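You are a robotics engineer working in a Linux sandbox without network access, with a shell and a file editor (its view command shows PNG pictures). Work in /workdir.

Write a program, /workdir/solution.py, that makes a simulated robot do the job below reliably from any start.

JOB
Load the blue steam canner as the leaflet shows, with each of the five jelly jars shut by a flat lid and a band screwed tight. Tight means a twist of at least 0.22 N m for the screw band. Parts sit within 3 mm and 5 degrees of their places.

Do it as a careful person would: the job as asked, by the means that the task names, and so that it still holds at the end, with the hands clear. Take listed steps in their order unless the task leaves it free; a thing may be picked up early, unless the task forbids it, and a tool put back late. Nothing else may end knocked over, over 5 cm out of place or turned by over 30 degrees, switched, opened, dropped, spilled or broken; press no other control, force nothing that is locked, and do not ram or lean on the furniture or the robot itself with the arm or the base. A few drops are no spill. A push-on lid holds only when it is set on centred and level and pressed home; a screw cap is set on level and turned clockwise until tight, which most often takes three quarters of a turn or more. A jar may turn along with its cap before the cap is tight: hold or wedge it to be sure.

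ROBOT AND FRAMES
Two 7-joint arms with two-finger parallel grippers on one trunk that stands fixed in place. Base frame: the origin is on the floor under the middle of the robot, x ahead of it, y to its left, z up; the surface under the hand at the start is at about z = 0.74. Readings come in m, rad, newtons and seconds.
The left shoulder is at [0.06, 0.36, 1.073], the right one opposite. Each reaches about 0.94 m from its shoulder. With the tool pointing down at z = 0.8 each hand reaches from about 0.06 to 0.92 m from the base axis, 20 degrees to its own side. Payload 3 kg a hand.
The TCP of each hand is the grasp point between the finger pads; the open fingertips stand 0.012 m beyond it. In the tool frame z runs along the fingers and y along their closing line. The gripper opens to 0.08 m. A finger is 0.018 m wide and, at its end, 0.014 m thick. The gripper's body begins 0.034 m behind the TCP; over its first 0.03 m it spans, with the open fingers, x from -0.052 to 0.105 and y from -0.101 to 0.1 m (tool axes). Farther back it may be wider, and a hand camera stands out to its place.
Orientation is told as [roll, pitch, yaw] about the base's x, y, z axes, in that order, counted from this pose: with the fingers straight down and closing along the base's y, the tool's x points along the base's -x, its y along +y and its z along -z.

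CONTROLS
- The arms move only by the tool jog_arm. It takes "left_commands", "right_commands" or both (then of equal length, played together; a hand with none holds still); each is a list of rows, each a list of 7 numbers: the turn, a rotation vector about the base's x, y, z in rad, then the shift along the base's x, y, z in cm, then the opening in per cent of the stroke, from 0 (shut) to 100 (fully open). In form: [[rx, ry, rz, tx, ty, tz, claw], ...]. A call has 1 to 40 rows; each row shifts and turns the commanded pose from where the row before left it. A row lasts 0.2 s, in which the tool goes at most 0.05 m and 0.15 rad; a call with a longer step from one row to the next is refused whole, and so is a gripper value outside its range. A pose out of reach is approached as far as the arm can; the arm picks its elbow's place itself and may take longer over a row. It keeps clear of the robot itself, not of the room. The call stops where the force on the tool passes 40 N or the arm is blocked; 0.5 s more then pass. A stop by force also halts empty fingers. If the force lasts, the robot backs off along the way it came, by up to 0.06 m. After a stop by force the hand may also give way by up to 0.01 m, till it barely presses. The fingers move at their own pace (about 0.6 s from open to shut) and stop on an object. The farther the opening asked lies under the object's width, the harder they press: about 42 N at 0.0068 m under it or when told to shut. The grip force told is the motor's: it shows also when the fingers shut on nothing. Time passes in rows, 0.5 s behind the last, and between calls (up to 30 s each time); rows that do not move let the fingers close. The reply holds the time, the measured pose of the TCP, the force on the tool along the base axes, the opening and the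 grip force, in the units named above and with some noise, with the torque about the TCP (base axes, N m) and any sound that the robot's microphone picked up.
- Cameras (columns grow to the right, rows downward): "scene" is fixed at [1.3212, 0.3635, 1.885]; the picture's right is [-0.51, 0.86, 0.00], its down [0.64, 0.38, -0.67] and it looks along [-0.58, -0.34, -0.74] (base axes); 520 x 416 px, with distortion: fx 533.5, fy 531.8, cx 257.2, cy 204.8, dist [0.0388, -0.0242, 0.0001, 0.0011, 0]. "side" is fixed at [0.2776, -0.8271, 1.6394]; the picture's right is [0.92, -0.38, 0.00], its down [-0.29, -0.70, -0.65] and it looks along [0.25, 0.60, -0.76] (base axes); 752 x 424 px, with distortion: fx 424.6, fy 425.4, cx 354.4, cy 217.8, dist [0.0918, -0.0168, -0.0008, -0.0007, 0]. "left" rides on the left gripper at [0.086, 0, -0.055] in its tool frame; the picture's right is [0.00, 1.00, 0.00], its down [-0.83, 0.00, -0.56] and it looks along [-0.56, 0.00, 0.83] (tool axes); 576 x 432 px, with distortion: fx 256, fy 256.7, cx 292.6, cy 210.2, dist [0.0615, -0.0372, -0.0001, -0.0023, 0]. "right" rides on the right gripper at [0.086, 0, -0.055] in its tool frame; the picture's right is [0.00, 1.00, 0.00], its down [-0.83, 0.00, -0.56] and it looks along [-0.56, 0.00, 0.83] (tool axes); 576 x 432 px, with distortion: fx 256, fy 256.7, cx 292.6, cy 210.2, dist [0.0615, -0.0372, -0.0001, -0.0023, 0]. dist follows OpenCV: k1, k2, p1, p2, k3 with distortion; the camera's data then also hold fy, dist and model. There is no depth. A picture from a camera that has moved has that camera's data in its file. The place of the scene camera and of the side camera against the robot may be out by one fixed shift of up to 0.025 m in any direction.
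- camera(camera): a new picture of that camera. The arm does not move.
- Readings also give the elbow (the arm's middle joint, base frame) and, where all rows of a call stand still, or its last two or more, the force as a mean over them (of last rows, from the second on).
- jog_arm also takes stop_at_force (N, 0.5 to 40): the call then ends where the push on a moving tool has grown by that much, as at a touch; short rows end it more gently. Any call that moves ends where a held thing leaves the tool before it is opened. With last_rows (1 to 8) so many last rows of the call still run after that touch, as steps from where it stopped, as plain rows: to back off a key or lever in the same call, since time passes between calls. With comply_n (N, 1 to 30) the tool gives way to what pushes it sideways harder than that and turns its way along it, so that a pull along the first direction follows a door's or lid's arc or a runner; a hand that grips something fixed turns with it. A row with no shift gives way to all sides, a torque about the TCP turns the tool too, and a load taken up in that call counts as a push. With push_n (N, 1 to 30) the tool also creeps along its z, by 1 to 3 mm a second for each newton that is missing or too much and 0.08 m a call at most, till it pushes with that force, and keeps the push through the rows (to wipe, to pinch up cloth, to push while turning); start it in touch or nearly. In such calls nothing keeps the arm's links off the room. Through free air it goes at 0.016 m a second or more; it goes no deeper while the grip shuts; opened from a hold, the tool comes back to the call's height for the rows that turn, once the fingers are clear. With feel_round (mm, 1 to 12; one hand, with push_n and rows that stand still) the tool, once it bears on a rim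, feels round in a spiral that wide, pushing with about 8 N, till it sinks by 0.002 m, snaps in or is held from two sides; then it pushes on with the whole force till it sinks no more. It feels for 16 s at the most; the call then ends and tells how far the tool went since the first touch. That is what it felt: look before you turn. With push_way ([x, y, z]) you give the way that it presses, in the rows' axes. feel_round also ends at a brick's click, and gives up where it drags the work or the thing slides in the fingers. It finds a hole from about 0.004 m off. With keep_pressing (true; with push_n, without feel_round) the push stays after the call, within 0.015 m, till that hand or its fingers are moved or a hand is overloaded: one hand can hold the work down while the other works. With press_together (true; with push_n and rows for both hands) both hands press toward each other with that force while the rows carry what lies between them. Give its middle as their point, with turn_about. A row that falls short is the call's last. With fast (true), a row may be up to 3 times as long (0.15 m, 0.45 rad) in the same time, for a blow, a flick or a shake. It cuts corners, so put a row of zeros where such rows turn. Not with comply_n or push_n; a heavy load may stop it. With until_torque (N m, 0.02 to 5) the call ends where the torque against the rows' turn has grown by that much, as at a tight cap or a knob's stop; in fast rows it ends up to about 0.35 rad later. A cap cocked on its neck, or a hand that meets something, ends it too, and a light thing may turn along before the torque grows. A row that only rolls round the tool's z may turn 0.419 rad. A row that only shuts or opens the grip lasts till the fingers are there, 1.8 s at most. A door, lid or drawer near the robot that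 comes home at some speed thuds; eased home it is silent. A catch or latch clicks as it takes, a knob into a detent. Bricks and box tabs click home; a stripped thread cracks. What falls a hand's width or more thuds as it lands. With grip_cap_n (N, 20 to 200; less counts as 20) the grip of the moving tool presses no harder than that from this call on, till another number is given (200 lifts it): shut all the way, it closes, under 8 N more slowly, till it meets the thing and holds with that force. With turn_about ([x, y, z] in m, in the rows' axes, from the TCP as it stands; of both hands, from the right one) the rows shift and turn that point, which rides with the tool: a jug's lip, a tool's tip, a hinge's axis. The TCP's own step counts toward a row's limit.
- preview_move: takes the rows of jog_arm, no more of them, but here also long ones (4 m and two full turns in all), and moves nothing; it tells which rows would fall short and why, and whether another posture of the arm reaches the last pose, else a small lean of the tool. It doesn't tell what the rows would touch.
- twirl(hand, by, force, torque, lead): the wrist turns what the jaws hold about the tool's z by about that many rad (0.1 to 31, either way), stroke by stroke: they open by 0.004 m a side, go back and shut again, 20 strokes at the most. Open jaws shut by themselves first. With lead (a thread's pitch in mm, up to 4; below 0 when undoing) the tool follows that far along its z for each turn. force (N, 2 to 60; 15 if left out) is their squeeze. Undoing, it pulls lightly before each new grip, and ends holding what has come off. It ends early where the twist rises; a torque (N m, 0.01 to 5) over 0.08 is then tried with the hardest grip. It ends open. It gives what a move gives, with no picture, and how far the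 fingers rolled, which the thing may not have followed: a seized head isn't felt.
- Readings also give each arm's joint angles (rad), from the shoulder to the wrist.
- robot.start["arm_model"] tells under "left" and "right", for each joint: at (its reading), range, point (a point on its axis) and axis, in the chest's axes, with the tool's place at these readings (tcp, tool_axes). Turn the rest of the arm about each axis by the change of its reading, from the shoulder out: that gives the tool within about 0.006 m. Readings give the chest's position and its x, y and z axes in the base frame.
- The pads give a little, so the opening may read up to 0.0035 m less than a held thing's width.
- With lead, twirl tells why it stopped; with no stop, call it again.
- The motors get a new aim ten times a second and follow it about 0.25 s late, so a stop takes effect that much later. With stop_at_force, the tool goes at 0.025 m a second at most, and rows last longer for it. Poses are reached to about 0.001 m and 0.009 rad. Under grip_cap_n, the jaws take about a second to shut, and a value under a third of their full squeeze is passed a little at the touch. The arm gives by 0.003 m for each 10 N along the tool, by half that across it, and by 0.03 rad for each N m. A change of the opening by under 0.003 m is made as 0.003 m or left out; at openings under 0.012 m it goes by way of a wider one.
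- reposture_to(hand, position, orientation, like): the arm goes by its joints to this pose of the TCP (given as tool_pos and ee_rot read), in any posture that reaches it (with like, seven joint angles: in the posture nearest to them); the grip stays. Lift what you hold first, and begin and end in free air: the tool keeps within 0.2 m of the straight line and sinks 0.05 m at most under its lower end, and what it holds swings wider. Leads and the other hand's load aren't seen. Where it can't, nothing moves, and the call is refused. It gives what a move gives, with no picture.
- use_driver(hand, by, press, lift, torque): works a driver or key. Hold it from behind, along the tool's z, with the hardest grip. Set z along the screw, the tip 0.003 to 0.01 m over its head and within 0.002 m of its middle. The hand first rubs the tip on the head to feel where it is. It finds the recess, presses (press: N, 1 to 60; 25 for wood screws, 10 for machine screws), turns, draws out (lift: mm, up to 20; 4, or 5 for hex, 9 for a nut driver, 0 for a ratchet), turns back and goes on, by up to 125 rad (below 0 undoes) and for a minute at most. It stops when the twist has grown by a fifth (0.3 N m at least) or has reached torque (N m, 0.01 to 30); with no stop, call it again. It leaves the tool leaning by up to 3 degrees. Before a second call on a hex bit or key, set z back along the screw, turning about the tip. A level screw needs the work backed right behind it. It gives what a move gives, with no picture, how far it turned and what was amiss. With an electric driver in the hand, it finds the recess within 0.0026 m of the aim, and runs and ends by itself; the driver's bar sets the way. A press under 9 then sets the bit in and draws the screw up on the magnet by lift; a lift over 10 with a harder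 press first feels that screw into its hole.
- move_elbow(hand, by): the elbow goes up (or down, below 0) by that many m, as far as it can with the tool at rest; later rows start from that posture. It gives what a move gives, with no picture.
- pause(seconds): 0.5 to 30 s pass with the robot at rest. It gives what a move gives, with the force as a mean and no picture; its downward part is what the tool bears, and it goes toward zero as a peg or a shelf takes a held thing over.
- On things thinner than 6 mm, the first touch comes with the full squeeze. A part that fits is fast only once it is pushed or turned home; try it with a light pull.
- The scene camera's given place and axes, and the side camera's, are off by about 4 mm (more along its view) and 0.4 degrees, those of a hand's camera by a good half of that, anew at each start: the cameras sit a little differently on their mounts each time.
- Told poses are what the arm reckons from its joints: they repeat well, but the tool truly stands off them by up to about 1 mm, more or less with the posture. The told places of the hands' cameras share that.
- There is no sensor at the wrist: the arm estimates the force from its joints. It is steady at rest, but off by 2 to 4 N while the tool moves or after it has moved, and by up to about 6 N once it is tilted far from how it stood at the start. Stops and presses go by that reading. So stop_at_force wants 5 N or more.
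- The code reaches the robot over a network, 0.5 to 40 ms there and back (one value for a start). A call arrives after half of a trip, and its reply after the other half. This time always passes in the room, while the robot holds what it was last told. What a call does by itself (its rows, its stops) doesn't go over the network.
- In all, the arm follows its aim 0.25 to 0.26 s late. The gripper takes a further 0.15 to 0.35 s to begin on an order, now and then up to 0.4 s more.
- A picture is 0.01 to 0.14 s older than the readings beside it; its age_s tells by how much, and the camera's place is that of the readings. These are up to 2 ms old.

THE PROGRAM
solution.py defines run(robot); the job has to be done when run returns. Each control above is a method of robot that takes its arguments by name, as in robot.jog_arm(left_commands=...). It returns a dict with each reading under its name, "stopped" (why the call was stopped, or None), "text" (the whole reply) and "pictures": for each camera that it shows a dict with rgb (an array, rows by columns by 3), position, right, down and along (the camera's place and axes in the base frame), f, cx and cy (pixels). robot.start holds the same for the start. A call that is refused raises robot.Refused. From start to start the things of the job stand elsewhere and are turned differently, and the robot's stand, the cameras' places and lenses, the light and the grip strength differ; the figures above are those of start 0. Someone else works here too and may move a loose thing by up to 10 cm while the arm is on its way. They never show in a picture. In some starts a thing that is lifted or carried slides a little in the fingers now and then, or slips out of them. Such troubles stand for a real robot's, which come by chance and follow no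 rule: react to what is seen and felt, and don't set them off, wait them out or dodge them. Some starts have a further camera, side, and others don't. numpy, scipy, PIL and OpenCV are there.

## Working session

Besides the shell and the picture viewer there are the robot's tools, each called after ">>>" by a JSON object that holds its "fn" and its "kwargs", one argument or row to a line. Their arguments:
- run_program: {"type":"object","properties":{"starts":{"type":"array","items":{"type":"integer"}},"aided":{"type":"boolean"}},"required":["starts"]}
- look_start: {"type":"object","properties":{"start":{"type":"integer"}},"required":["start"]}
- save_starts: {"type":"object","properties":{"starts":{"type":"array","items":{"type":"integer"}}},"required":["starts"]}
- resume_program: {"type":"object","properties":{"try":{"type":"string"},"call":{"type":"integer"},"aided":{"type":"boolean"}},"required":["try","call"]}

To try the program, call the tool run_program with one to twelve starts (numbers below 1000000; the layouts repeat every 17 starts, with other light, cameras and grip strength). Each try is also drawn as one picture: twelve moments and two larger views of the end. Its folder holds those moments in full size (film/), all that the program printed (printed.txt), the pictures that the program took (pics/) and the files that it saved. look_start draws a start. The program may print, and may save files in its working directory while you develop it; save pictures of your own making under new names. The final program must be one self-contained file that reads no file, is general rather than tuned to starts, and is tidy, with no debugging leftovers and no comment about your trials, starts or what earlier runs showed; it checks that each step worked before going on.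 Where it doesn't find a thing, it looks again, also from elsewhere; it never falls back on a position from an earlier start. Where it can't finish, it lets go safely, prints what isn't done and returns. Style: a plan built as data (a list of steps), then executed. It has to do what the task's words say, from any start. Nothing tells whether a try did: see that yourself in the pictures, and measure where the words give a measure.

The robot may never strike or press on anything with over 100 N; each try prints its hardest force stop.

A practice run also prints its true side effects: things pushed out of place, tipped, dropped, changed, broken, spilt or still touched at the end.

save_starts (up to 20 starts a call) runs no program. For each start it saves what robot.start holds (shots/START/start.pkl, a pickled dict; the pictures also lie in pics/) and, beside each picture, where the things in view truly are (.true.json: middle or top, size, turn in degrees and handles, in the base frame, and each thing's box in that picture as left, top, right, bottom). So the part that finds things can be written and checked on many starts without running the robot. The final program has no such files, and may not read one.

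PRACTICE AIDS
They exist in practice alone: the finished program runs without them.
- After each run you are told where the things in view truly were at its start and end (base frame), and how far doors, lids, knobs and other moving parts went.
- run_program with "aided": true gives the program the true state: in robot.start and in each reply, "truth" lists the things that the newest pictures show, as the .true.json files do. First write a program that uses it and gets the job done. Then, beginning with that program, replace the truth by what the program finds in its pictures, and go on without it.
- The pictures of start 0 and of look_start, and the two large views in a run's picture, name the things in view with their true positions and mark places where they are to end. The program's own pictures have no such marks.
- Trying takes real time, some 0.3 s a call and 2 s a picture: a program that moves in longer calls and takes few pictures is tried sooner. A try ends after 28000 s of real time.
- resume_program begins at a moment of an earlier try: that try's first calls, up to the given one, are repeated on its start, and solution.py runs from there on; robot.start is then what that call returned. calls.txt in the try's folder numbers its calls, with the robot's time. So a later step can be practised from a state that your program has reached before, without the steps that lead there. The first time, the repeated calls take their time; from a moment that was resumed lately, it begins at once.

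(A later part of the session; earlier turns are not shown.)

>>> {"fn": "run_program", "kwargs": {
  "starts": [68,71,73,74,75,76,78,79,82,83,84,55],
  "aided": true
}}

```text
start 68: the program ran to its end; ended at 1612 s after 896 calls; force stops 0; side effects: none; picture: runs/038_start68/film.png
truly, at the start (base frame, m): canner pan middle [0.608, -0.138, 0.759], turned -89.0 degrees; jar rack middle [0.646, -0.521, 0.771], turned -168.0 degrees; small jelly jar middle [0.412, 0.363, 0.769], turned -88.0 degrees; flat sealing lid middle [0.407, -0.259, 0.76], turned -93.0 degrees; small jelly jar middle [0.399, 0.278, 0.769], turned -5.0 degrees; flat sealing lid middle [0.404, -0.322, 0.76], turned -93.0 degrees; small jelly jar middle [0.462, 0.051, 0.769], turned -67.0 degrees; flat sealing lid middle [0.401, -0.385, 0.76], turned -93.0 degrees; small jelly jar middle [0.422, -0.073, 0.769], turned -3.0 degrees; flat sealing lid middle [0.399, -0.448, 0.76], turned -93.0 degrees; small jelly jar middle [0.538, 0.025, 0.769], turned -93.0 degrees; flat sealing lid middle [0.396, -0.511, 0.76], turned -93.0 degrees; glass canner dome middle [0.65, 0.179, 0.787], turned 5.0 degrees; dial thermometer middle [0.662, -0.328, 0.763], turned 0.0 degrees; screw band middle [0.496, -0.287, 0.746], turned -86.0 degrees; screw band middle [0.502, -0.366, 0.746], turned -88.0 degrees
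truly, at the end (base frame, m): canner pan middle [0.609, -0.138, 0.759], turned -89.0 degrees; jar rack middle [0.61, -0.138, 0.775], turned -132.0 degrees; small jelly jar middle [0.67, -0.143, 0.784], turned -41.0 degrees; flat sealing lid middle [0.67, -0.143, 0.813], turned -26.0 degrees; small jelly jar middle [0.623, -0.198, 0.784], turned -108.0 degrees; flat sealing lid middle [0.565, -0.098, 0.813], turned 154.0 degrees; small jelly jar middle [0.565, -0.098, 0.784], turned -102.0 degrees; flat sealing lid middle [0.623, -0.198, 0.813], turned -160.0 degrees; small jelly jar middle [0.559, -0.168, 0.784], turned -46.0 degrees; flat sealing lid middle [0.559, -0.168, 0.813], turned -131.0 degrees; small jelly jar middle [0.634, -0.082, 0.784], turned -137.0 degrees; flat sealing lid middle [0.634, -0.082, 0.813], turned -126.0 degrees; glass canner dome middle [0.609, -0.139, 0.815], turned -25.0 degrees; dial thermometer middle [0.61, -0.139, 0.849], turned 66.0 degrees; screw band middle [0.67, -0.143, 0.81], turned 29.0 degrees; screw band middle [0.565, -0.098, 0.81], turned -95.0 degrees
jar 1 into the rack: the left arm was stopped in row 2 (left hand): the held thing left the tool; the commanded pose is now the measured one
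jar 1 into the rack: the jar isn't where it was
The canner is loaded.

start 71: the program ran to its end; ended at 1546 s after 922 calls; force stops 0; side effects: none; picture: runs/038_start71/film.png
truly, at the start (base frame, m): canner pan middle [0.708, -0.039, 0.759], turned -90.0 degrees; jar rack middle [0.751, -0.399, 0.771], turned -90.0 degrees; small jelly jar middle [0.479, 0.318, 0.769], turned -164.0 degrees; flat sealing lid middle [0.504, -0.137, 0.76], turned -87.0 degrees; small jelly jar middle [0.563, 0.278, 0.769], turned -95.0 degrees; flat sealing lid middle [0.508, -0.2, 0.76], turned -87.0 degrees; small jelly jar middle [0.493, 0.193, 0.769], turned -100.0 degrees; flat sealing lid middle [0.512, -0.263, 0.76], turned -87.0 degrees; small jelly jar middle [0.498, 0.08, 0.769], turned 77.0 degrees; flat sealing lid middle [0.515, -0.326, 0.76], turned -87.0 degrees; small jelly jar middle [0.72, 0.141, 0.769], turned 20.0 degrees; flat sealing lid middle [0.519, -0.389, 0.76], turned -87.0 degrees; glass canner dome middle [0.759, 0.347, 0.787], turned -118.0 degrees; dial thermometer middle [0.835, -0.239, 0.752], turned 141.0 degrees; screw band middle [0.595, -0.18, 0.746], turned -90.0 degrees; screw band middle [0.595, -0.26, 0.746], turned -90.0 degrees
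truly, at the end (base frame, m): canner pan middle [0.708, -0.039, 0.759], turned -90.0 degrees; jar rack middle [0.708, -0.04, 0.775], turned -57.0 degrees; small jelly jar middle [0.768, -0.043, 0.784], turned -153.0 degrees; flat sealing lid middle [0.731, 0.016, 0.813], turned -131.0 degrees; small jelly jar middle [0.724, -0.099, 0.784], turned 172.0 degrees; flat sealing lid middle [0.725, -0.098, 0.813], turned -137.0 degrees; small jelly jar middle [0.731, 0.016, 0.784], turned -155.0 degrees; flat sealing lid middle [0.659, -0.072, 0.813], turned 144.0 degrees; small jelly jar middle [0.659, -0.072, 0.784], turned 61.0 degrees; flat sealing lid middle [0.662, -0.001, 0.813], turned -124.0 degrees; small jelly jar middle [0.662, -0.001, 0.784], turned -34.0 degrees; flat sealing lid middle [0.768, -0.042, 0.813], turned 147.0 degrees; glass canner dome middle [0.709, -0.039, 0.815], turned -148.0 degrees; dial thermometer middle [0.709, -0.039, 0.849], turned -82.0 degrees; screw band middle [0.662, -0.001, 0.81], turned -106.0 degrees; screw band middle [0.731, 0.016, 0.81], turned -82.0 degrees
rack into the pan: the rack isn't where it was
The canner is loaded.

start 73: the program ran to its end; ended at 1781 s after 1002 calls; force stops 0; side effects: none; picture: runs/038_start73/film.png
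truly, at the start (base frame, m): canner pan middle [0.76, -0.04, 0.759], turned -90.0 degrees; jar rack middle [0.782, -0.363, 0.771], turned -91.0 degrees; small jelly jar middle [0.603, 0.401, 0.769], turned 143.0 degrees; flat sealing lid middle [0.561, -0.147, 0.76], turned -89.0 degrees; small jelly jar middle [0.587, 0.291, 0.769], turned 118.0 degrees; flat sealing lid middle [0.562, -0.21, 0.76], turned -89.0 degrees; small jelly jar middle [0.644, 0.142, 0.769], turned -40.0 degrees; flat sealing lid middle [0.563, -0.273, 0.76], turned -89.0 degrees; small jelly jar middle [0.594, 0.023, 0.769], turned 96.0 degrees; flat sealing lid middle [0.565, -0.336, 0.76], turned -89.0 degrees; small jelly jar middle [0.784, 0.157, 0.769], turned 162.0 degrees; flat sealing lid middle [0.566, -0.399, 0.76], turned -89.0 degrees; glass canner dome middle [0.826, 0.329, 0.787], turned 82.0 degrees; dial thermometer middle [0.898, -0.253, 0.763], turned 107.0 degrees; screw band middle [0.648, -0.189, 0.746], turned -83.0 degrees; screw band middle [0.645, -0.26, 0.746], turned -90.0 degrees
truly, at the end (base frame, m): canner pan middle [0.76, -0.04, 0.759], turned -90.0 degrees; jar rack middle [0.761, -0.039, 0.775], turned -161.0 degrees; small jelly jar middle [0.701, -0.041, 0.784], turned -167.0 degrees; flat sealing lid middle [0.756, 0.029, 0.815], turned -119.0 degrees; small jelly jar middle [0.744, -0.096, 0.784], turned -74.0 degrees; flat sealing lid middle [0.701, -0.042, 0.813], turned -97.0 degrees; small jelly jar middle [0.81, -0.073, 0.784], turned -158.0 degrees; flat sealing lid middle [0.809, -0.003, 0.813], turned -43.0 degrees; small jelly jar middle [0.809, -0.003, 0.784], turned -48.0 degrees; flat sealing lid middle [0.81, -0.072, 0.813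], turned -60.0 degrees; small jelly jar middle [0.744, 0.018, 0.792], turned -76.0 degrees; flat sealing lid middle [0.744, -0.096, 0.813], turned 97.0 degrees; glass canner dome middle [0.826, 0.329, 0.787], turned 82.0 degrees; dial thermometer middle [0.898, -0.253, 0.763], turned 107.0 degrees; screw band middle [0.744, -0.096, 0.81], turned -40.0 degrees; screw band middle [0.81, -0.073, 0.81], turned 11.0 degrees
jar 4 into the rack: the jar isn't where it was
band 4 tight: the right arm was stopped in row 6 (right hand): the held thing left the tool; the commanded pose is now the measured one
band 4 tight: the shut jar has moved
band 4 tight: the shut jar isn't where it was
band 4 tight: the shut jar has moved
band 4 tight: the shut jar has moved
band 4 tight: the shut jar isn't where it was
band 4 tight: the shut jar has moved
band 4 tight: the shut jar has moved
band 4 tight: the shut jar has moved
band 4 tight: the shut jar has moved
band 4 tight: the shut jar isn't where it was
band 4 tight: the shut jar has moved
Not done: band 4 tight, band 5 on its jar, band 5 screwed down, band 5 tight, rack in the pan's middle, dome on the pan, thermometer into the dome.

start 74: the program ran to its end; ended at 1369 s after 649 calls; force stops 0; side effects: none; picture: runs/038_start74/film.png
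truly, at the start (base frame, m): canner pan middle [0.81, -0.09, 0.759], turned -90.0 degrees; jar rack middle [0.859, -0.407, 0.771], turned -90.0 degrees; small jelly jar middle [0.656, 0.282, 0.769], turned 85.0 degrees; flat sealing lid middle [0.609, -0.244, 0.76], turned -89.0 degrees; small jelly jar middle [0.561, 0.099, 0.769], turned -2.0 degrees; flat sealing lid middle [0.61, -0.307, 0.76], turned -89.0 degrees; small jelly jar middle [0.655, 0.118, 0.769], turned 115.0 degrees; flat sealing lid middle [0.61, -0.37, 0.76], turned -89.0 degrees; small jelly jar middle [0.617, -0.043, 0.769], turned -10.0 degrees; flat sealing lid middle [0.611, -0.433, 0.76], turned -89.0 degrees; small jelly jar middle [0.843, 0.1, 0.769], turned 150.0 degrees; flat sealing lid middle [0.612, -0.496, 0.76], turned -89.0 degrees; glass canner dome middle [0.876, 0.301, 0.787], turned 23.0 degrees; dial thermometer middle [0.92, -0.306, 0.768], turned 61.0 degrees; screw band middle [0.636, -0.14, 0.746], turned -109.0 degrees; screw band middle [0.7, -0.281, 0.746], turned -110.0 degrees
truly, at the end (base frame, m): canner pan middle [0.81, -0.09, 0.759], turned -90.0 degrees; jar rack middle [0.811, -0.089, 0.775], turned 55.0 degrees; small jelly jar middle [0.663, 0.285, 0.769], turned 92.0 degrees; flat sealing lid middle [0.609, -0.244, 0.76], turned -89.0 degrees; small jelly jar middle [0.794, -0.146, 0.784], turned 136.0 degrees; flat sealing lid middle [0.61, -0.307, 0.76], turned -89.0 degrees; small jelly jar middle [0.614, 0.047, 0.769], turned 119.0 degrees; flat sealing lid middle [0.61, -0.37, 0.76], turned -89.0 degrees; small jelly jar middle [0.617, -0.043, 0.769], turned -10.0 degrees; flat sealing lid middle [0.611, -0.433, 0.76], turned -89.0 degrees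; small jelly jar middle [0.843, 0.1, 0.769], turned 150.0 degrees; flat sealing lid middle [0.612, -0.496, 0.76], turned -89.0 degrees; glass canner dome middle [0.876, 0.301, 0.787], turned 23.0 degrees; dial thermometer middle [0.918, -0.309, 0.763], turned 64.0 degrees; screw band middle [0.636, -0.14, 0.746], turned -109.0 degrees; screw band middle [0.7, -0.281, 0.746], turned -110.0 degrees
check the left camera: the rack's holes aren't clear
check the left camera: the rack's holes aren't clear
jar 2 into the rack: the place for the jar isn't where it was
jar 2 into the rack: the jar isn't where it was
jar 2 into the rack: the place for the jar isn't where it was
jar 2 into the rack: the place for the jar isn't where it was
jar 2 into the rack: the place for the jar isn't where it was
jar 2 into the rack: the place for the jar isn't where it was
jar 2 into the rack: the place for the jar isn't where it was
jar 2 into the rack: the place for the jar isn't where it was
jar 2 into the rack: the place for the jar isn't where it was
jar 2 into the rack: the place for the jar isn't where it was
jar 2 into the rack: the place for the jar isn't where it was
jar 2 into the rack: the place for the jar isn't where it was
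Not done: jar 2 into the rack, jar 3 into the rack, jar 4 into the rack, jar 5 into the rack, lid 1 on its jar, lid 2 on its jar, lid 3 on its jar, li

start 75: the program ran to its end; ended at 2769 s after 1566 calls; force stops 0; side effects: none; picture: runs/038_start75/film.png
truly, at the start (base frame, m): canner pan middle [0.658, 0.021, 0.759], turned -93.0 degrees; jar rack middle [0.709, -0.357, 0.771], turned -82.0 degrees; small jelly jar middle [0.486, 0.48, 0.769], turned 40.0 degrees; flat sealing lid middle [0.471, -0.117, 0.76], turned -93.0 degrees; small jelly jar middle [0.508, 0.388, 0.769], turned -94.0 degrees; flat sealing lid middle [0.468, -0.18, 0.76], turned -93.0 degrees; small jelly jar middle [0.485, 0.269, 0.769], turned -158.0 degrees; flat sealing lid middle [0.465, -0.243, 0.76], turned -93.0 degrees; small jelly jar middle [0.472, 0.077, 0.769], turned -87.0 degrees; flat sealing lid middle [0.462, -0.306, 0.76], turned -93.0 degrees; small jelly jar middle [0.597, 0.192, 0.769], turned -2.0 degrees; flat sealing lid middle [0.459, -0.369, 0.76], turned -93.0 degrees; glass canner dome middle [0.837, 0.324, 0.787], turned 173.0 degrees; dial thermometer middle [0.779, -0.263, 0.763], turned 82.0 degrees; screw band middle [0.545, -0.13, 0.746], turned -90.0 degrees; screw band middle [0.545, -0.21, 0.746], turned -90.0 degrees
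truly, at the end (base frame, m): canner pan middle [0.658, 0.021, 0.759], turned -93.0 degrees; jar rack middle [0.659, 0.021, 0.775], turned -54.0 degrees; small jelly jar middle [0.719, 0.021, 0.784], turned -11.0 degrees; flat sealing lid middle [0.678, 0.079, 0.813], turned -123.0 degrees; small jelly jar middle [0.677, -0.037, 0.784], turned 164.0 degrees; flat sealing lid middle [0.611, -0.014, 0.813], turned -141.0 degrees; small jelly jar middle [0.611, 0.056, 0.784], turned 131.0 degrees; flat sealing lid middle [0.611, 0.055, 0.813], turned -125.0 degrees; small jelly jar middle [0.678, 0.079, 0.784], turned -122.0 degrees; flat sealing lid middle [0.678, -0.037, 0.813], turned 139.0 degrees; small jelly jar middle [0.611, -0.014, 0.784], turned -38.0 degrees; flat sealing lid middle [0.72, 0.021, 0.813], turned 155.0 degrees; glass canner dome middle [0.659, 0.021, 0.815], turned 119.0 degrees; dial thermometer middle [0.78, -0.255, 0.763], turned 85.0 degrees; screw band middle [0.611, -0.014, 0.81], turned -70.0 degrees; screw band middle [0.611, 0.056, 0.81], turned 156.0 degrees
thermometer into the dome: it found no way there; nothing moved
thermometer into the dome: it found no way there; nothing moved
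thermometer into the dome: it found no way there; nothing moved
thermometer into the dome: it found no way there; nothing moved
thermometer into the dome: it found no way there; nothing moved
thermometer into the dome: it found no way there; nothing moved
thermometer into the dome: it found no way there; nothing moved
thermometer into the dome: it found no way there; nothing moved
thermometer into the dome: it found no way there; nothing moved
thermometer into the dome: it found no way there; nothing moved
thermometer into the dome: it found no way there; nothing moved
thermometer into the dome: it found no way there; nothing moved
Not done: thermometer into the dome.

start 76: the program ran to its end; ended at 1485 s after 867 calls; force stops 0; side effects: none; picture: runs/038_start76/film.png
truly, at the start (base frame, m): canner pan middle [0.71, -0.09, 0.759], turned -90.0 degrees; jar rack middle [0.758, -0.427, 0.771], turned -90.0 degrees; small jelly jar middle [0.551, 0.333, 0.769], turned 127.0 degrees; flat sealing lid middle [0.515, -0.247, 0.76], turned -92.0 degrees; small jelly jar middle [0.528, 0.246, 0.769], turned -71.0 degrees; flat sealing lid middle [0.514, -0.31, 0.76], turned -92.0 degrees; small jelly jar middle [0.554, 0.158, 0.769], turned 36.0 degrees; flat sealing lid middle [0.512, -0.372, 0.76], turned -92.0 degrees; small jelly jar middle [0.501, -0.027, 0.769], turned -81.0 degrees; flat sealing lid middle [0.51, -0.435, 0.76], turned -92.0 degrees; small jelly jar middle [0.721, 0.073, 0.769], turned 145.0 degrees; flat sealing lid middle [0.509, -0.498, 0.76], turned -92.0 degrees; glass canner dome middle [0.806, 0.285, 0.787], turned 150.0 degrees; dial thermometer middle [0.848, -0.283, 0.763], turned 148.0 degrees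; screw band middle [0.595, -0.23, 0.746], turned -90.0 degrees; screw band middle [0.592, -0.306, 0.746], turned -87.0 degrees
truly, at the end (base frame, m): canner pan middle [0.71, -0.09, 0.759], turned -90.0 degrees; jar rack middle [0.711, -0.089, 0.775], turned -37.0 degrees; small jelly jar middle [0.747, -0.139, 0.784], turned 88.0 degrees; flat sealing lid middle [0.713, -0.028, 0.813], turned 158.0 degrees; small jelly jar middle [0.712, -0.028, 0.784], turned -74.0 degrees; flat sealing lid middle [0.674, -0.138, 0.813], turned -144.0 degrees; small jelly jar middle [0.675, -0.138, 0.784], turned 87.0 degrees; flat sealing lid middle [0.746, -0.139, 0.813], turned -136.0 degrees; small jelly jar middle [0.655, -0.07, 0.784], turned -100.0 degrees; flat sealing lid middle [0.656, -0.07, 0.813], turned 73.0 degrees; small jelly jar middle [0.768, -0.071, 0.784], turned -75.0 degrees; flat sealing lid middle [0.767, -0.071, 0.813], turned 133.0 degrees; glass canner dome middle [0.711, -0.091, 0.815], turned 150.0 degrees; dial thermometer middle [0.711, -0.091, 0.849], turned 46.0 degrees; screw band middle [0.747, -0.139, 0.81], turned -99.0 degrees; screw band middle [0.655, -0.07, 0.81], turned -131.0 degrees
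The canner is loaded.

start 78: the program ran to its end; ended at 1875 s after 1092 calls; force stops 0; side effects: none; picture: runs/038_start78/film.png
truly, at the start (base frame, m): canner pan middle [0.613, -0.033, 0.759], turned -88.0 degrees; jar rack middle [0.72, -0.455, 0.771], turned -76.0 degrees; small jelly jar middle [0.461, 0.397, 0.769], turned -19.0 degrees; flat sealing lid middle [0.408, -0.162, 0.76], turned -93.0 degrees; small jelly jar middle [0.457, 0.314, 0.769], turned 116.0 degrees; flat sealing lid middle [0.405, -0.225, 0.76], turned -93.0 degrees; small jelly jar middle [0.468, 0.217, 0.769], turned -97.0 degrees; flat sealing lid middle [0.401, -0.288, 0.76], turned -93.0 degrees; small jelly jar middle [0.44, 0.023, 0.769], turned 175.0 degrees; flat sealing lid middle [0.398, -0.351, 0.76], turned -93.0 degrees; small jelly jar middle [0.631, 0.136, 0.769], turned -73.0 degrees; flat sealing lid middle [0.394, -0.413, 0.76], turned -93.0 degrees; glass canner dome middle [0.648, 0.322, 0.787], turned -106.0 degrees; dial thermometer middle [0.727, -0.341, 0.763], turned 88.0 degrees; screw band middle [0.497, -0.192, 0.746], turned -91.0 degrees; screw band middle [0.495, -0.26, 0.746], turned -90.0 degrees
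truly, at the end (base frame, m): canner pan middle [0.613, -0.033, 0.759], turned -88.0 degrees; jar rack middle [0.614, -0.033, 0.775], turned -36.0 degrees; small jelly jar middle [0.579, -0.082, 0.784], turned -132.0 degrees; flat sealing lid middle [0.671, -0.013, 0.813], turned -113.0 degrees; small jelly jar middle [0.556, -0.015, 0.784], turned 142.0 degrees; flat sealing lid middle [0.579, -0.082, 0.813], turned -156.0 degrees; small jelly jar middle [0.672, -0.013, 0.784], turned -97.0 degrees; flat sealing lid middle [0.651, -0.081, 0.813], turned 143.0 degrees; small jelly jar middle [0.614, 0.028, 0.784], turned 171.0 degrees; flat sealing lid middle [0.556, -0.014, 0.813], turned -32.0 degrees; small jelly jar middle [0.651, -0.081, 0.784], turned -143.0 degrees; flat sealing lid middle [0.614, 0.028, 0.813], turned -99.0 degrees; glass canner dome middle [0.614, -0.032, 0.815], turned -137.0 degrees; dial thermometer middle [0.614, -0.032, 0.849], turned -113.0 degrees; screw band middle [0.579, -0.082, 0.81], turned -106.0 degrees; screw band middle [0.614, 0.028, 0.81], turned -78.0 degrees
lid 1 on its jar: the lid lies askew
lid 2 on its jar: the lid is moving
thermometer into the dome: it found no way there; nothing moved
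The canner is loaded.

start 79: the program ran to its end; ended at 1751 s after 1006 calls; force stops 0; side effects: none; picture: runs/038_start79/film.png
truly, at the start (base frame, m): canner pan middle [0.68, 0.057, 0.759], turned -87.0 degrees; jar rack middle [0.715, -0.284, 0.771], turned -86.0 degrees; small jelly jar middle [0.477, 0.345, 0.769], turned 76.0 degrees; flat sealing lid middle [0.473, -0.094, 0.76], turned -90.0 degrees; small jelly jar middle [0.578, 0.404, 0.769], turned -101.0 degrees; flat sealing lid middle [0.473, -0.157, 0.76], turned -90.0 degrees; small jelly jar middle [0.571, 0.332, 0.769], turned 1.0 degrees; flat sealing lid middle [0.473, -0.22, 0.76], turned -90.0 degrees; small jelly jar middle [0.491, 0.144, 0.769], turned -133.0 degrees; flat sealing lid middle [0.473, -0.283, 0.76], turned -90.0 degrees; small jelly jar middle [0.682, 0.244, 0.769], turned 86.0 degrees; flat sealing lid middle [0.473, -0.346, 0.76], turned -90.0 degrees; glass canner dome middle [0.788, 0.461, 0.787], turned 74.0 degrees; dial thermometer middle [0.754, -0.044, 0.763], turned -47.0 degrees; screw band middle [0.507, 0.053, 0.746], turned 176.0 degrees; screw band middle [0.548, -0.167, 0.746], turned -95.0 degrees
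truly, at the end (base frame, m): canner pan middle [0.68, 0.057, 0.759], turned -87.0 degrees; jar rack middle [0.681, 0.058, 0.775], turned -104.0 degrees; small jelly jar middle [0.65, 0.007, 0.784], turned -47.0 degrees; flat sealing lid middle [0.676, 0.119, 0.813], turned 54.0 degrees; small jelly jar middle [0.622, 0.071, 0.784], turned 166.0 degrees; flat sealing lid middle [0.719, 0.013, 0.813], turned -100.0 degrees; small jelly jar middle [0.737, 0.081, 0.784], turned -137.0 degrees; flat sealing lid middle [0.736, 0.082, 0.813], turned -137.0 degrees; small jelly jar middle [0.72, 0.013, 0.784], turned -155.0 degrees; flat sealing lid middle [0.622, 0.071, 0.813], turned 106.0 degrees; small jelly jar middle [0.676, 0.119, 0.784], turned -165.0 degrees; flat sealing lid middle [0.651, 0.007, 0.813], turned -157.0 degrees; glass canner dome middle [0.68, 0.055, 0.815], turned 38.0 degrees; dial thermometer middle [0.679, 0.055, 0.849], turned -82.0 degrees; screw band middle [0.676, 0.119, 0.81], turned -24.0 degrees; screw band middle [0.72, 0.013, 0.81], turned -21.0 degrees
thermometer into the dome: it found no way there; nothing moved
thermometer into the dome: the right arm was stopped in row 4 (right hand): the held thing left the tool; the commanded pose is now the measured one
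thermometer into the dome: the right arm was stopped in row 3 (right hand): the held thing left the tool; the commanded pose is now the measured one
The canner is loaded.

start 82: the program ran to its end; ended at 1592 s after 948 calls; force stops 0; side effects: none; picture: runs/038_start82/film.png
truly, at the start (base frame, m): canner pan middle [0.752, -0.041, 0.759], turned -94.0 degrees; jar rack middle [0.768, -0.485, 0.771], turned 62.0 degrees; small jelly jar middle [0.522, 0.449, 0.769], turned -102.0 degrees; flat sealing lid middle [0.508, -0.198, 0.76], turned -92.0 degrees; small jelly jar middle [0.645, 0.244, 0.769], turned -165.0 degrees; flat sealing lid middle [0.506, -0.261, 0.76], turned -92.0 degrees; small jelly jar middle [0.521, 0.215, 0.769], turned 76.0 degrees; flat sealing lid middle [0.503, -0.324, 0.76], turned -92.0 degrees; small jelly jar middle [0.54, 0.017, 0.769], turned 178.0 degrees; flat sealing lid middle [0.501, -0.387, 0.76], turned -92.0 degrees; small jelly jar middle [0.595, 0.13, 0.769], turned -104.0 degrees; flat sealing lid middle [0.499, -0.45, 0.76], turned -92.0 degrees; glass canner dome middle [0.907, 0.315, 0.787], turned -28.0 degrees; dial thermometer middle [0.891, -0.309, 0.763], turned 133.0 degrees; screw band middle [0.526, -0.113, 0.746], turned -65.0 degrees; screw band middle [0.592, -0.221, 0.746], turned 100.0 degrees
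truly, at the end (base frame, m): canner pan middle [0.753, -0.041, 0.759], turned -94.0 degrees; jar rack middle [0.752, -0.04, 0.775], turned -169.0 degrees; small jelly jar middle [0.796, -0.081, 0.784], turned -1.0 degrees; flat sealing lid middle [0.742, 0.019, 0.813], turned -125.0 degrees; small jelly jar middle [0.694, -0.033, 0.784], turned 0.0 degrees; flat sealing lid middle [0.795, -0.081, 0.813], turned -60.0 degrees; small jelly jar middle [0.726, -0.095, 0.784], turned -173.0 degrees; flat sealing lid middle [0.806, -0.011, 0.813], turned -57.0 degrees; small jelly jar middle [0.742, 0.019, 0.784], turned 134.0 degrees; flat sealing lid middle [0.693, -0.033, 0.813], turned -75.0 degrees; small jelly jar middle [0.805, -0.012, 0.784], turned 153.0 degrees; flat sealing lid middle [0.726, -0.095, 0.813], turned 153.0 degrees; glass canner dome middle [0.753, -0.042, 0.815], turned -100.0 degrees; dial thermometer middle [0.754, -0.042, 0.849], turned 63.0 degrees; screw band middle [0.805, -0.012, 0.81], turned -34.0 degrees; screw band middle [0.694, -0.033, 0.81], turned -110.0 degrees
The canner is loaded.

start 83: the program ran to its end; ended at 1800 s after 1093 calls; force stops 0; side effects: none; picture: runs/038_start83/film.png
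truly, at the start (base frame, m): canner pan middle [0.694, 0.02, 0.759], turned -90.0 degrees; jar rack middle [0.767, -0.353, 0.771], turned -94.0 degrees; small jelly jar middle [0.634, 0.388, 0.769], turned -103.0 degrees; flat sealing lid middle [0.521, -0.145, 0.76], turned -91.0 degrees; small jelly jar middle [0.533, 0.44, 0.769], turned -13.0 degrees; flat sealing lid middle [0.52, -0.208, 0.76], turned -91.0 degrees; small jelly jar middle [0.613, 0.298, 0.769], turned -24.0 degrees; flat sealing lid middle [0.518, -0.271, 0.76], turned -91.0 degrees; small jelly jar middle [0.51, 0.168, 0.769], turned -70.0 degrees; flat sealing lid middle [0.517, -0.334, 0.76], turned -91.0 degrees; small jelly jar middle [0.597, 0.207, 0.769], turned -158.0 degrees; flat sealing lid middle [0.515, -0.397, 0.76], turned -91.0 degrees; glass canner dome middle [0.872, 0.387, 0.787], turned -70.0 degrees; dial thermometer middle [0.56, -0.044, 0.763], turned 154.0 degrees; screw band middle [0.595, -0.13, 0.746], turned -90.0 degrees; screw band middle [0.595, -0.21, 0.746], turned -90.0 degrees
truly, at the end (base frame, m): canner pan middle [0.695, 0.02, 0.759], turned -90.0 degrees; jar rack middle [0.696, 0.022, 0.775], turned -116.0 degrees; small jelly jar middle [0.656, -0.021, 0.784], turned 113.0 degrees; flat sealing lid middle [0.656, -0.021, 0.813], turned -178.0 degrees; small jelly jar middle [0.725, -0.031, 0.784], turned -58.0 degrees; flat sealing lid middle [0.725, -0.031, 0.813], turned -72.0 degrees; small jelly jar middle [0.706, 0.081, 0.784], turned -117.0 degrees; flat sealing lid middle [0.641, 0.049, 0.813], turned 72.0 degrees; small jelly jar middle [0.641, 0.049, 0.784], turned -164.0 degrees; flat sealing lid middle [0.755, 0.033, 0.813], turned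 -170.0 degrees; small jelly jar middle [0.756, 0.033, 0.784], turned -61.0 degrees; flat sealing lid middle [0.706, 0.082, 0.813], turned -147.0 degrees; glass canner dome middle [0.695, 0.019, 0.815], turned -99.0 degrees; dial thermometer middle [0.695, 0.018, 0.849], turned 164.0 degrees; screw band middle [0.706, 0.081, 0.81], turned -83.0 degrees; screw band middle [0.656, -0.021, 0.81], turned -38.0 degrees
rack into the pan: the right arm was stopped in row 4 (right hand): the held thing left the tool; the commanded pose is now the measured one
band 5 on its jar: the hand met something on its way to the band
dome on the pan: the left arm was stopped in row 5 (left hand): the held thing left the tool; the commanded pose is now the measured one
The canner is loaded.

start 84: the program ran to its end; ended at 2877 s after 1569 calls; force stops 0; side effects: none; picture: runs/038_start84/film.png
truly, at the start (base frame, m): canner pan middle [0.583, -0.022, 0.759], turned -88.0 degrees; jar rack middle [0.653, -0.452, 0.771], turned 178.0 degrees; small jelly jar middle [0.539, 0.27, 0.769], turned 28.0 degrees; flat sealing lid middle [0.401, -0.131, 0.76], turned -89.0 degrees; small jelly jar middle [0.411, 0.297, 0.769], turned -147.0 degrees; flat sealing lid middle [0.402, -0.194, 0.76], turned -89.0 degrees; small jelly jar middle [0.407, 0.165, 0.769], turned -88.0 degrees; flat sealing lid middle [0.404, -0.257, 0.76], turned -89.0 degrees; small jelly jar middle [0.395, -0.022, 0.769], turned 62.0 degrees; flat sealing lid middle [0.405, -0.32, 0.76], turned -89.0 degrees; small jelly jar middle [0.639, 0.156, 0.769], turned -93.0 degrees; flat sealing lid middle [0.406, -0.383, 0.76], turned -89.0 degrees; glass canner dome middle [0.717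, 0.355, 0.787], turned -15.0 degrees; dial thermometer middle [0.739, -0.298, 0.763], turned -176.0 degrees; screw band middle [0.495, -0.18, 0.746], turned -90.0 degrees; screw band middle [0.512, -0.248, 0.746], turned -90.0 degrees
truly, at the end (base frame, m): canner pan middle [0.583, -0.022, 0.759], turned -88.0 degrees; jar rack middle [0.582, -0.02, 0.775], turned -144.0 degrees; small jelly jar middle [0.583, -0.08, 0.784], turned -42.0 degrees; flat sealing lid middle [0.64, -0.037, 0.813], turned -103.0 degrees; small jelly jar middle [0.64, -0.037, 0.784], turned 165.0 degrees; flat sealing lid middle [0.547, 0.03, 0.813], turned -116.0 degrees; small jelly jar middle [0.547, 0.03, 0.784], turned -133.0 degrees; flat sealing lid middle [0.583, -0.08, 0.813], turned -113.0 degrees; small jelly jar middle [0.526, -0.038, 0.784], turned 106.0 degrees; flat sealing lid middle [0.526, -0.038, 0.813], turned -180.0 degrees; small jelly jar middle [0.618, 0.028, 0.784], turned -154.0 degrees; flat sealing lid middle [0.618, 0.028, 0.813], turned -103.0 degrees; glass canner dome middle [0.583, -0.02, 0.815], turned -52.0 degrees; dial thermometer middle [0.74, -0.278, 0.763], turned -169.0 degrees; screw band middle [0.64, -0.037, 0.81], turned -167.0 degrees; screw band middle [0.618, 0.028, 0.81], turned -113.0 degrees
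rack into the pan: the rack isn't where it was
thermometer into the dome: it found no way there; nothing moved
thermometer into the dome: it found no way there; nothing moved
thermometer into the dome: it found no way there; nothing moved
thermometer into the dome: it found no way there; nothing moved
thermometer into the dome: it found no way there; nothing moved
thermometer into the dome: it found no way there; nothing moved
thermometer into the dome: it found no way there; nothing moved
thermometer into the dome: it found no way there; nothing moved
thermometer into the dome: it found no way there; nothing moved
thermometer into the dome: it found no way there; nothing moved
thermometer into the dome: it found no way there; nothing moved
thermometer into the dome: it found no way there; nothing moved
Not done: thermometer into the dome.

start 55: the program ran to its end; ended at 1649 s after 1076 calls; force stops 0; side effects: none; picture: runs/038_start55/film.png
truly, at the start (base frame, m): canner pan middle [0.66, 0.01, 0.759], turned -90.0 degrees; jar rack middle [0.691, -0.326, 0.771], turned -88.0 degrees; small jelly jar middle [0.483, 0.482, 0.769], turned -124.0 degrees; flat sealing lid middle [0.446, -0.147, 0.76], turned -90.0 degrees; small jelly jar middle [0.536, 0.378, 0.769], turned -13.0 degrees; flat sealing lid middle [0.446, -0.21, 0.76], turned -90.0 degrees; small jelly jar middle [0.474, 0.263, 0.769], turned 25.0 degrees; flat sealing lid middle [0.445, -0.273, 0.76], turned -90.0 degrees; small jelly jar middle [0.483, 0.101, 0.769], turned -67.0 degrees; flat sealing lid middle [0.445, -0.336, 0.76], turned -90.0 degrees; small jelly jar middle [0.613, 0.192, 0.769], turned 129.0 degrees; flat sealing lid middle [0.444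, -0.399, 0.76], turned -90.0 degrees; glass canner dome middle [0.735, 0.387, 0.787], turned -65.0 degrees; dial thermometer middle [0.454, 0.021, 0.752], turned 163.0 degrees; screw band middle [0.48, -0.066, 0.746], turned -96.0 degrees; screw band middle [0.526, -0.212, 0.746], turned -93.0 degrees
truly, at the end (base frame, m): canner pan middle [0.66, 0.01, 0.759], turned -90.0 degrees; jar rack middle [0.66, 0.01, 0.775], turned -57.0 degrees; small jelly jar middle [0.674, -0.048, 0.784], turned 119.0 degrees; flat sealing lid middle [0.72, 0.006, 0.813], turned 134.0 degrees; small jelly jar middle [0.72, 0.007, 0.784], turned -62.0 degrees; flat sealing lid middle [0.674, -0.048, 0.813], turned 142.0 degrees; small jelly jar middle [0.612, 0.047, 0.784], turned -34.0 degrees; flat sealing lid middle [0.608, -0.023, 0.813], turned -152.0 degrees; small jelly jar middle [0.68, 0.065, 0.784], turned -127.0 degrees; flat sealing lid middle [0.613, 0.047, 0.813], turned 161.0 degrees; small jelly jar middle [0.608, -0.023, 0.784], turned 90.0 degrees; flat sealing lid middle [0.681, 0.066, 0.813], turned -149.0 degrees; glass canner dome middle [0.659, 0.008, 0.815], turned -100.0 degrees; dial thermometer middle [0.659, 0.009, 0.849], turned 67.0 degrees; screw band middle [0.608, -0.023, 0.81], turned -131.0 degrees; screw band middle [0.612, 0.047, 0.81], turned -79.0 degrees
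The canner is loaded.
```

```bash
cd /workdir/runs; for s in 75 84 78 79; do echo == $s; grep -B7 -m1 REFUSED 038_start$s/log.txt | cut -c1-230; grep REFUSED 038_start$s/log.txt | sed -n 2,3p | cut -c1-200; done
```

```text
== 75
1475.7 #963 find_loose [lid 0] -> [] 
1475.7 #963 find_loose [band 0] -> [] 
1475.7 #963 find_loose [dome 0] -> [] 
1475.7 #963 find_loose [block 1] -> [[ 0.7226 -0.1648  0.74  ]] 
1500.0 #972 find_body thermometer 0.35 [ 0.7795 -0.2632  0.7638] tilt 179.0 true [0.779, -0.263, 0.763] tilt 180
1500.0 #972 choose [right [[ 0.7796 -0.2633  0.7753]] [ 0.7796 -0.2633  0.7753] 0.0230 0.6300] -> [0 A(0.21,0.00) A(0.21,0.00)] 
1512.8 #977 grasp [right thermometer [ 0.7796 -0.2633  0.7753] 0.0060] ->  at [ 0.7798 -0.264   0.7757] w 0.0060 true [0.779, -0.264] z0.740 yaw 82 tilt 180
1518.7    REFUSED right [ 0.4202 -0.42    1.0497] [ 0.396 -0.63  -0.532  2.651 -0.347  1.079  0.115] [ 0.4892 -0.26    1.    ] [-3.1416 -1.5698 -1.5708] it found no way there; nothing moved
1629.1    REFUSED right [ 0.4202 -0.4198  1.0499] [ 2.115  0.77  -2.351  2.625  0.564  1.187 -0.641] [ 0.42 -0.42  1.05] [0. 0. 0.] it found no way there; nothing moved
1743.4    REFUSED right [ 0.4206 -0.4202  1.0502] [ 0.393 -0.628 -0.529  2.649 -0.342  1.079  0.119] [ 0.489 -0.26   1.   ] [-3.1416 -1.5653 -1.5708] it found no way there; nothing moved
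== 84
1575.1 #965 find_loose [dome 0] -> [] 
1575.1 #965 find_loose [block 1] -> [[ 0.6703 -0.2129  0.74  ]] 
1580.5    #967 left reposture [0.42 0.42 1.05] [-0.1 -0.6 -0.1  2.7 -0.1  1.  -0.1] 
1600.6 #975 find_body thermometer 0.31 [ 0.7366 -0.2956  0.764 ] tilt 178.5 true [0.739, -0.298, 0.763] tilt 180
1600.6 #975 choose [right [[ 0.7364 -0.2954  0.7755]] [ 0.7364 -0.2954  0.7755] 0.0230 0.6300] -> [0 A(0.00,0.42) A(0.00,0.42)] 
1612.9 #980 grasp [right thermometer [ 0.7364 -0.2954  0.7755] 0.0060] ->  at [ 0.7371 -0.2961  0.775 ] w 0.0061 true [0.739, -0.296] z0.740 yaw -175 tilt 180
1620.6    #983 right reposture [ 0.42 -0.42  1.05] [-0.1 -0.6 -0.1  2.7 -0.1  1.  -0.1] 
1620.6    REFUSED right [ 0.4198 -0.42    1.0497] [-0.07  -0.552 -0.093  2.667 -0.054  1.023 -0.119] [ 0.48 -0.26  1.  ] [ 3.1416 -1.3711 -1.5708] it found no way there; nothing moved
1727.7    REFUSED right [ 0.4201 -0.4204  1.0503] [ 0.36  -0.616 -0.496  2.649 -0.323  1.079  0.098] [ 0.48 -0.26  1.  ] [-3.1416 -1.3657 -1.5708] it found no way there; nothing moved
1837.0    REFUSED right [ 0.4201 -0.4195  1.0505] [ 2.1    0.798 -2.335  2.632  0.592  1.185 -0.654] [ 0.42 -0.42  1.05] [0. 0. 0.] it found no way there; nothing moved
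== 78
1642.7 #983 find_loose [lid 0] -> [] 
1642.7 #983 find_loose [band 0] -> [] 
1642.7 #983 find_loose [dome 0] -> [] 
1642.7 #983 find_loose [block 1] -> [[ 0.673  -0.2148  0.74  ]] 
1666.7 #992 find_body thermometer 0.31 [ 0.7263 -0.3419  0.7636] tilt 179.8 true [0.727, -0.341, 0.763] tilt 180
1666.7 #992 choose [right [[ 0.7264 -0.3419  0.7751]] [ 0.7264 -0.3419  0.7751] 0.0230 0.6300] -> [0 A(0.84,0.00) A(0.84,0.00)] 
1680.6 #997 grasp [right thermometer [ 0.7264 -0.3419  0.7751] 0.0060] ->  at [ 0.7267 -0.3418  0.7744] w 0.0061 true [0.726, -0.341] z0.740 yaw 88 tilt 180
1686.7    REFUSED right [ 0.4199 -0.42    1.0502] [ 0.262 -0.593 -0.407  2.655 -0.255  1.058  0.042] [ 0.48 -0.26  1.  ] [-3.1416 -1.5699 -1.5708] it found no way there; nothing moved
== 79
1321.0 #799 find_loose [lid 0] -> [] 
1321.0 #799 find_loose [band 0] -> [] 
1321.0 #799 find_loose [dome 0] -> [] 
1321.0 #799 find_loose [block 1] -> [[ 0.7204 -0.116   0.74  ]] 
1344.6 #808 find_body thermometer 0.25 [ 0.7556 -0.0469  0.7661] tilt 171.4 true [0.754, -0.044, 0.763] tilt 180
1344.6 #808 choose [right [[ 0.7567 -0.0482  0.7775]] [ 0.7567 -0.0482  0.7775] 0.0230 0.6300] -> [0 A(2.20,0.42) A(2.20,0.42)] 
1359.0 #813 grasp [right thermometer [ 0.7567 -0.0482  0.7775] 0.0060] ->  at [ 0.7561 -0.048   0.7765] w 0.0056 true [0.754, -0.044] z0.740 yaw -47 tilt 180
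1367.0    REFUSED right [ 0.4199 -0.42    1.0504] [ 0.307 -0.602 -0.449  2.653 -0.286  1.066  0.072] [ 0.5106 -0.26    1.    ] [ 3.1416 -1.4356 -1.5708] it found no way there; nothing moved
```

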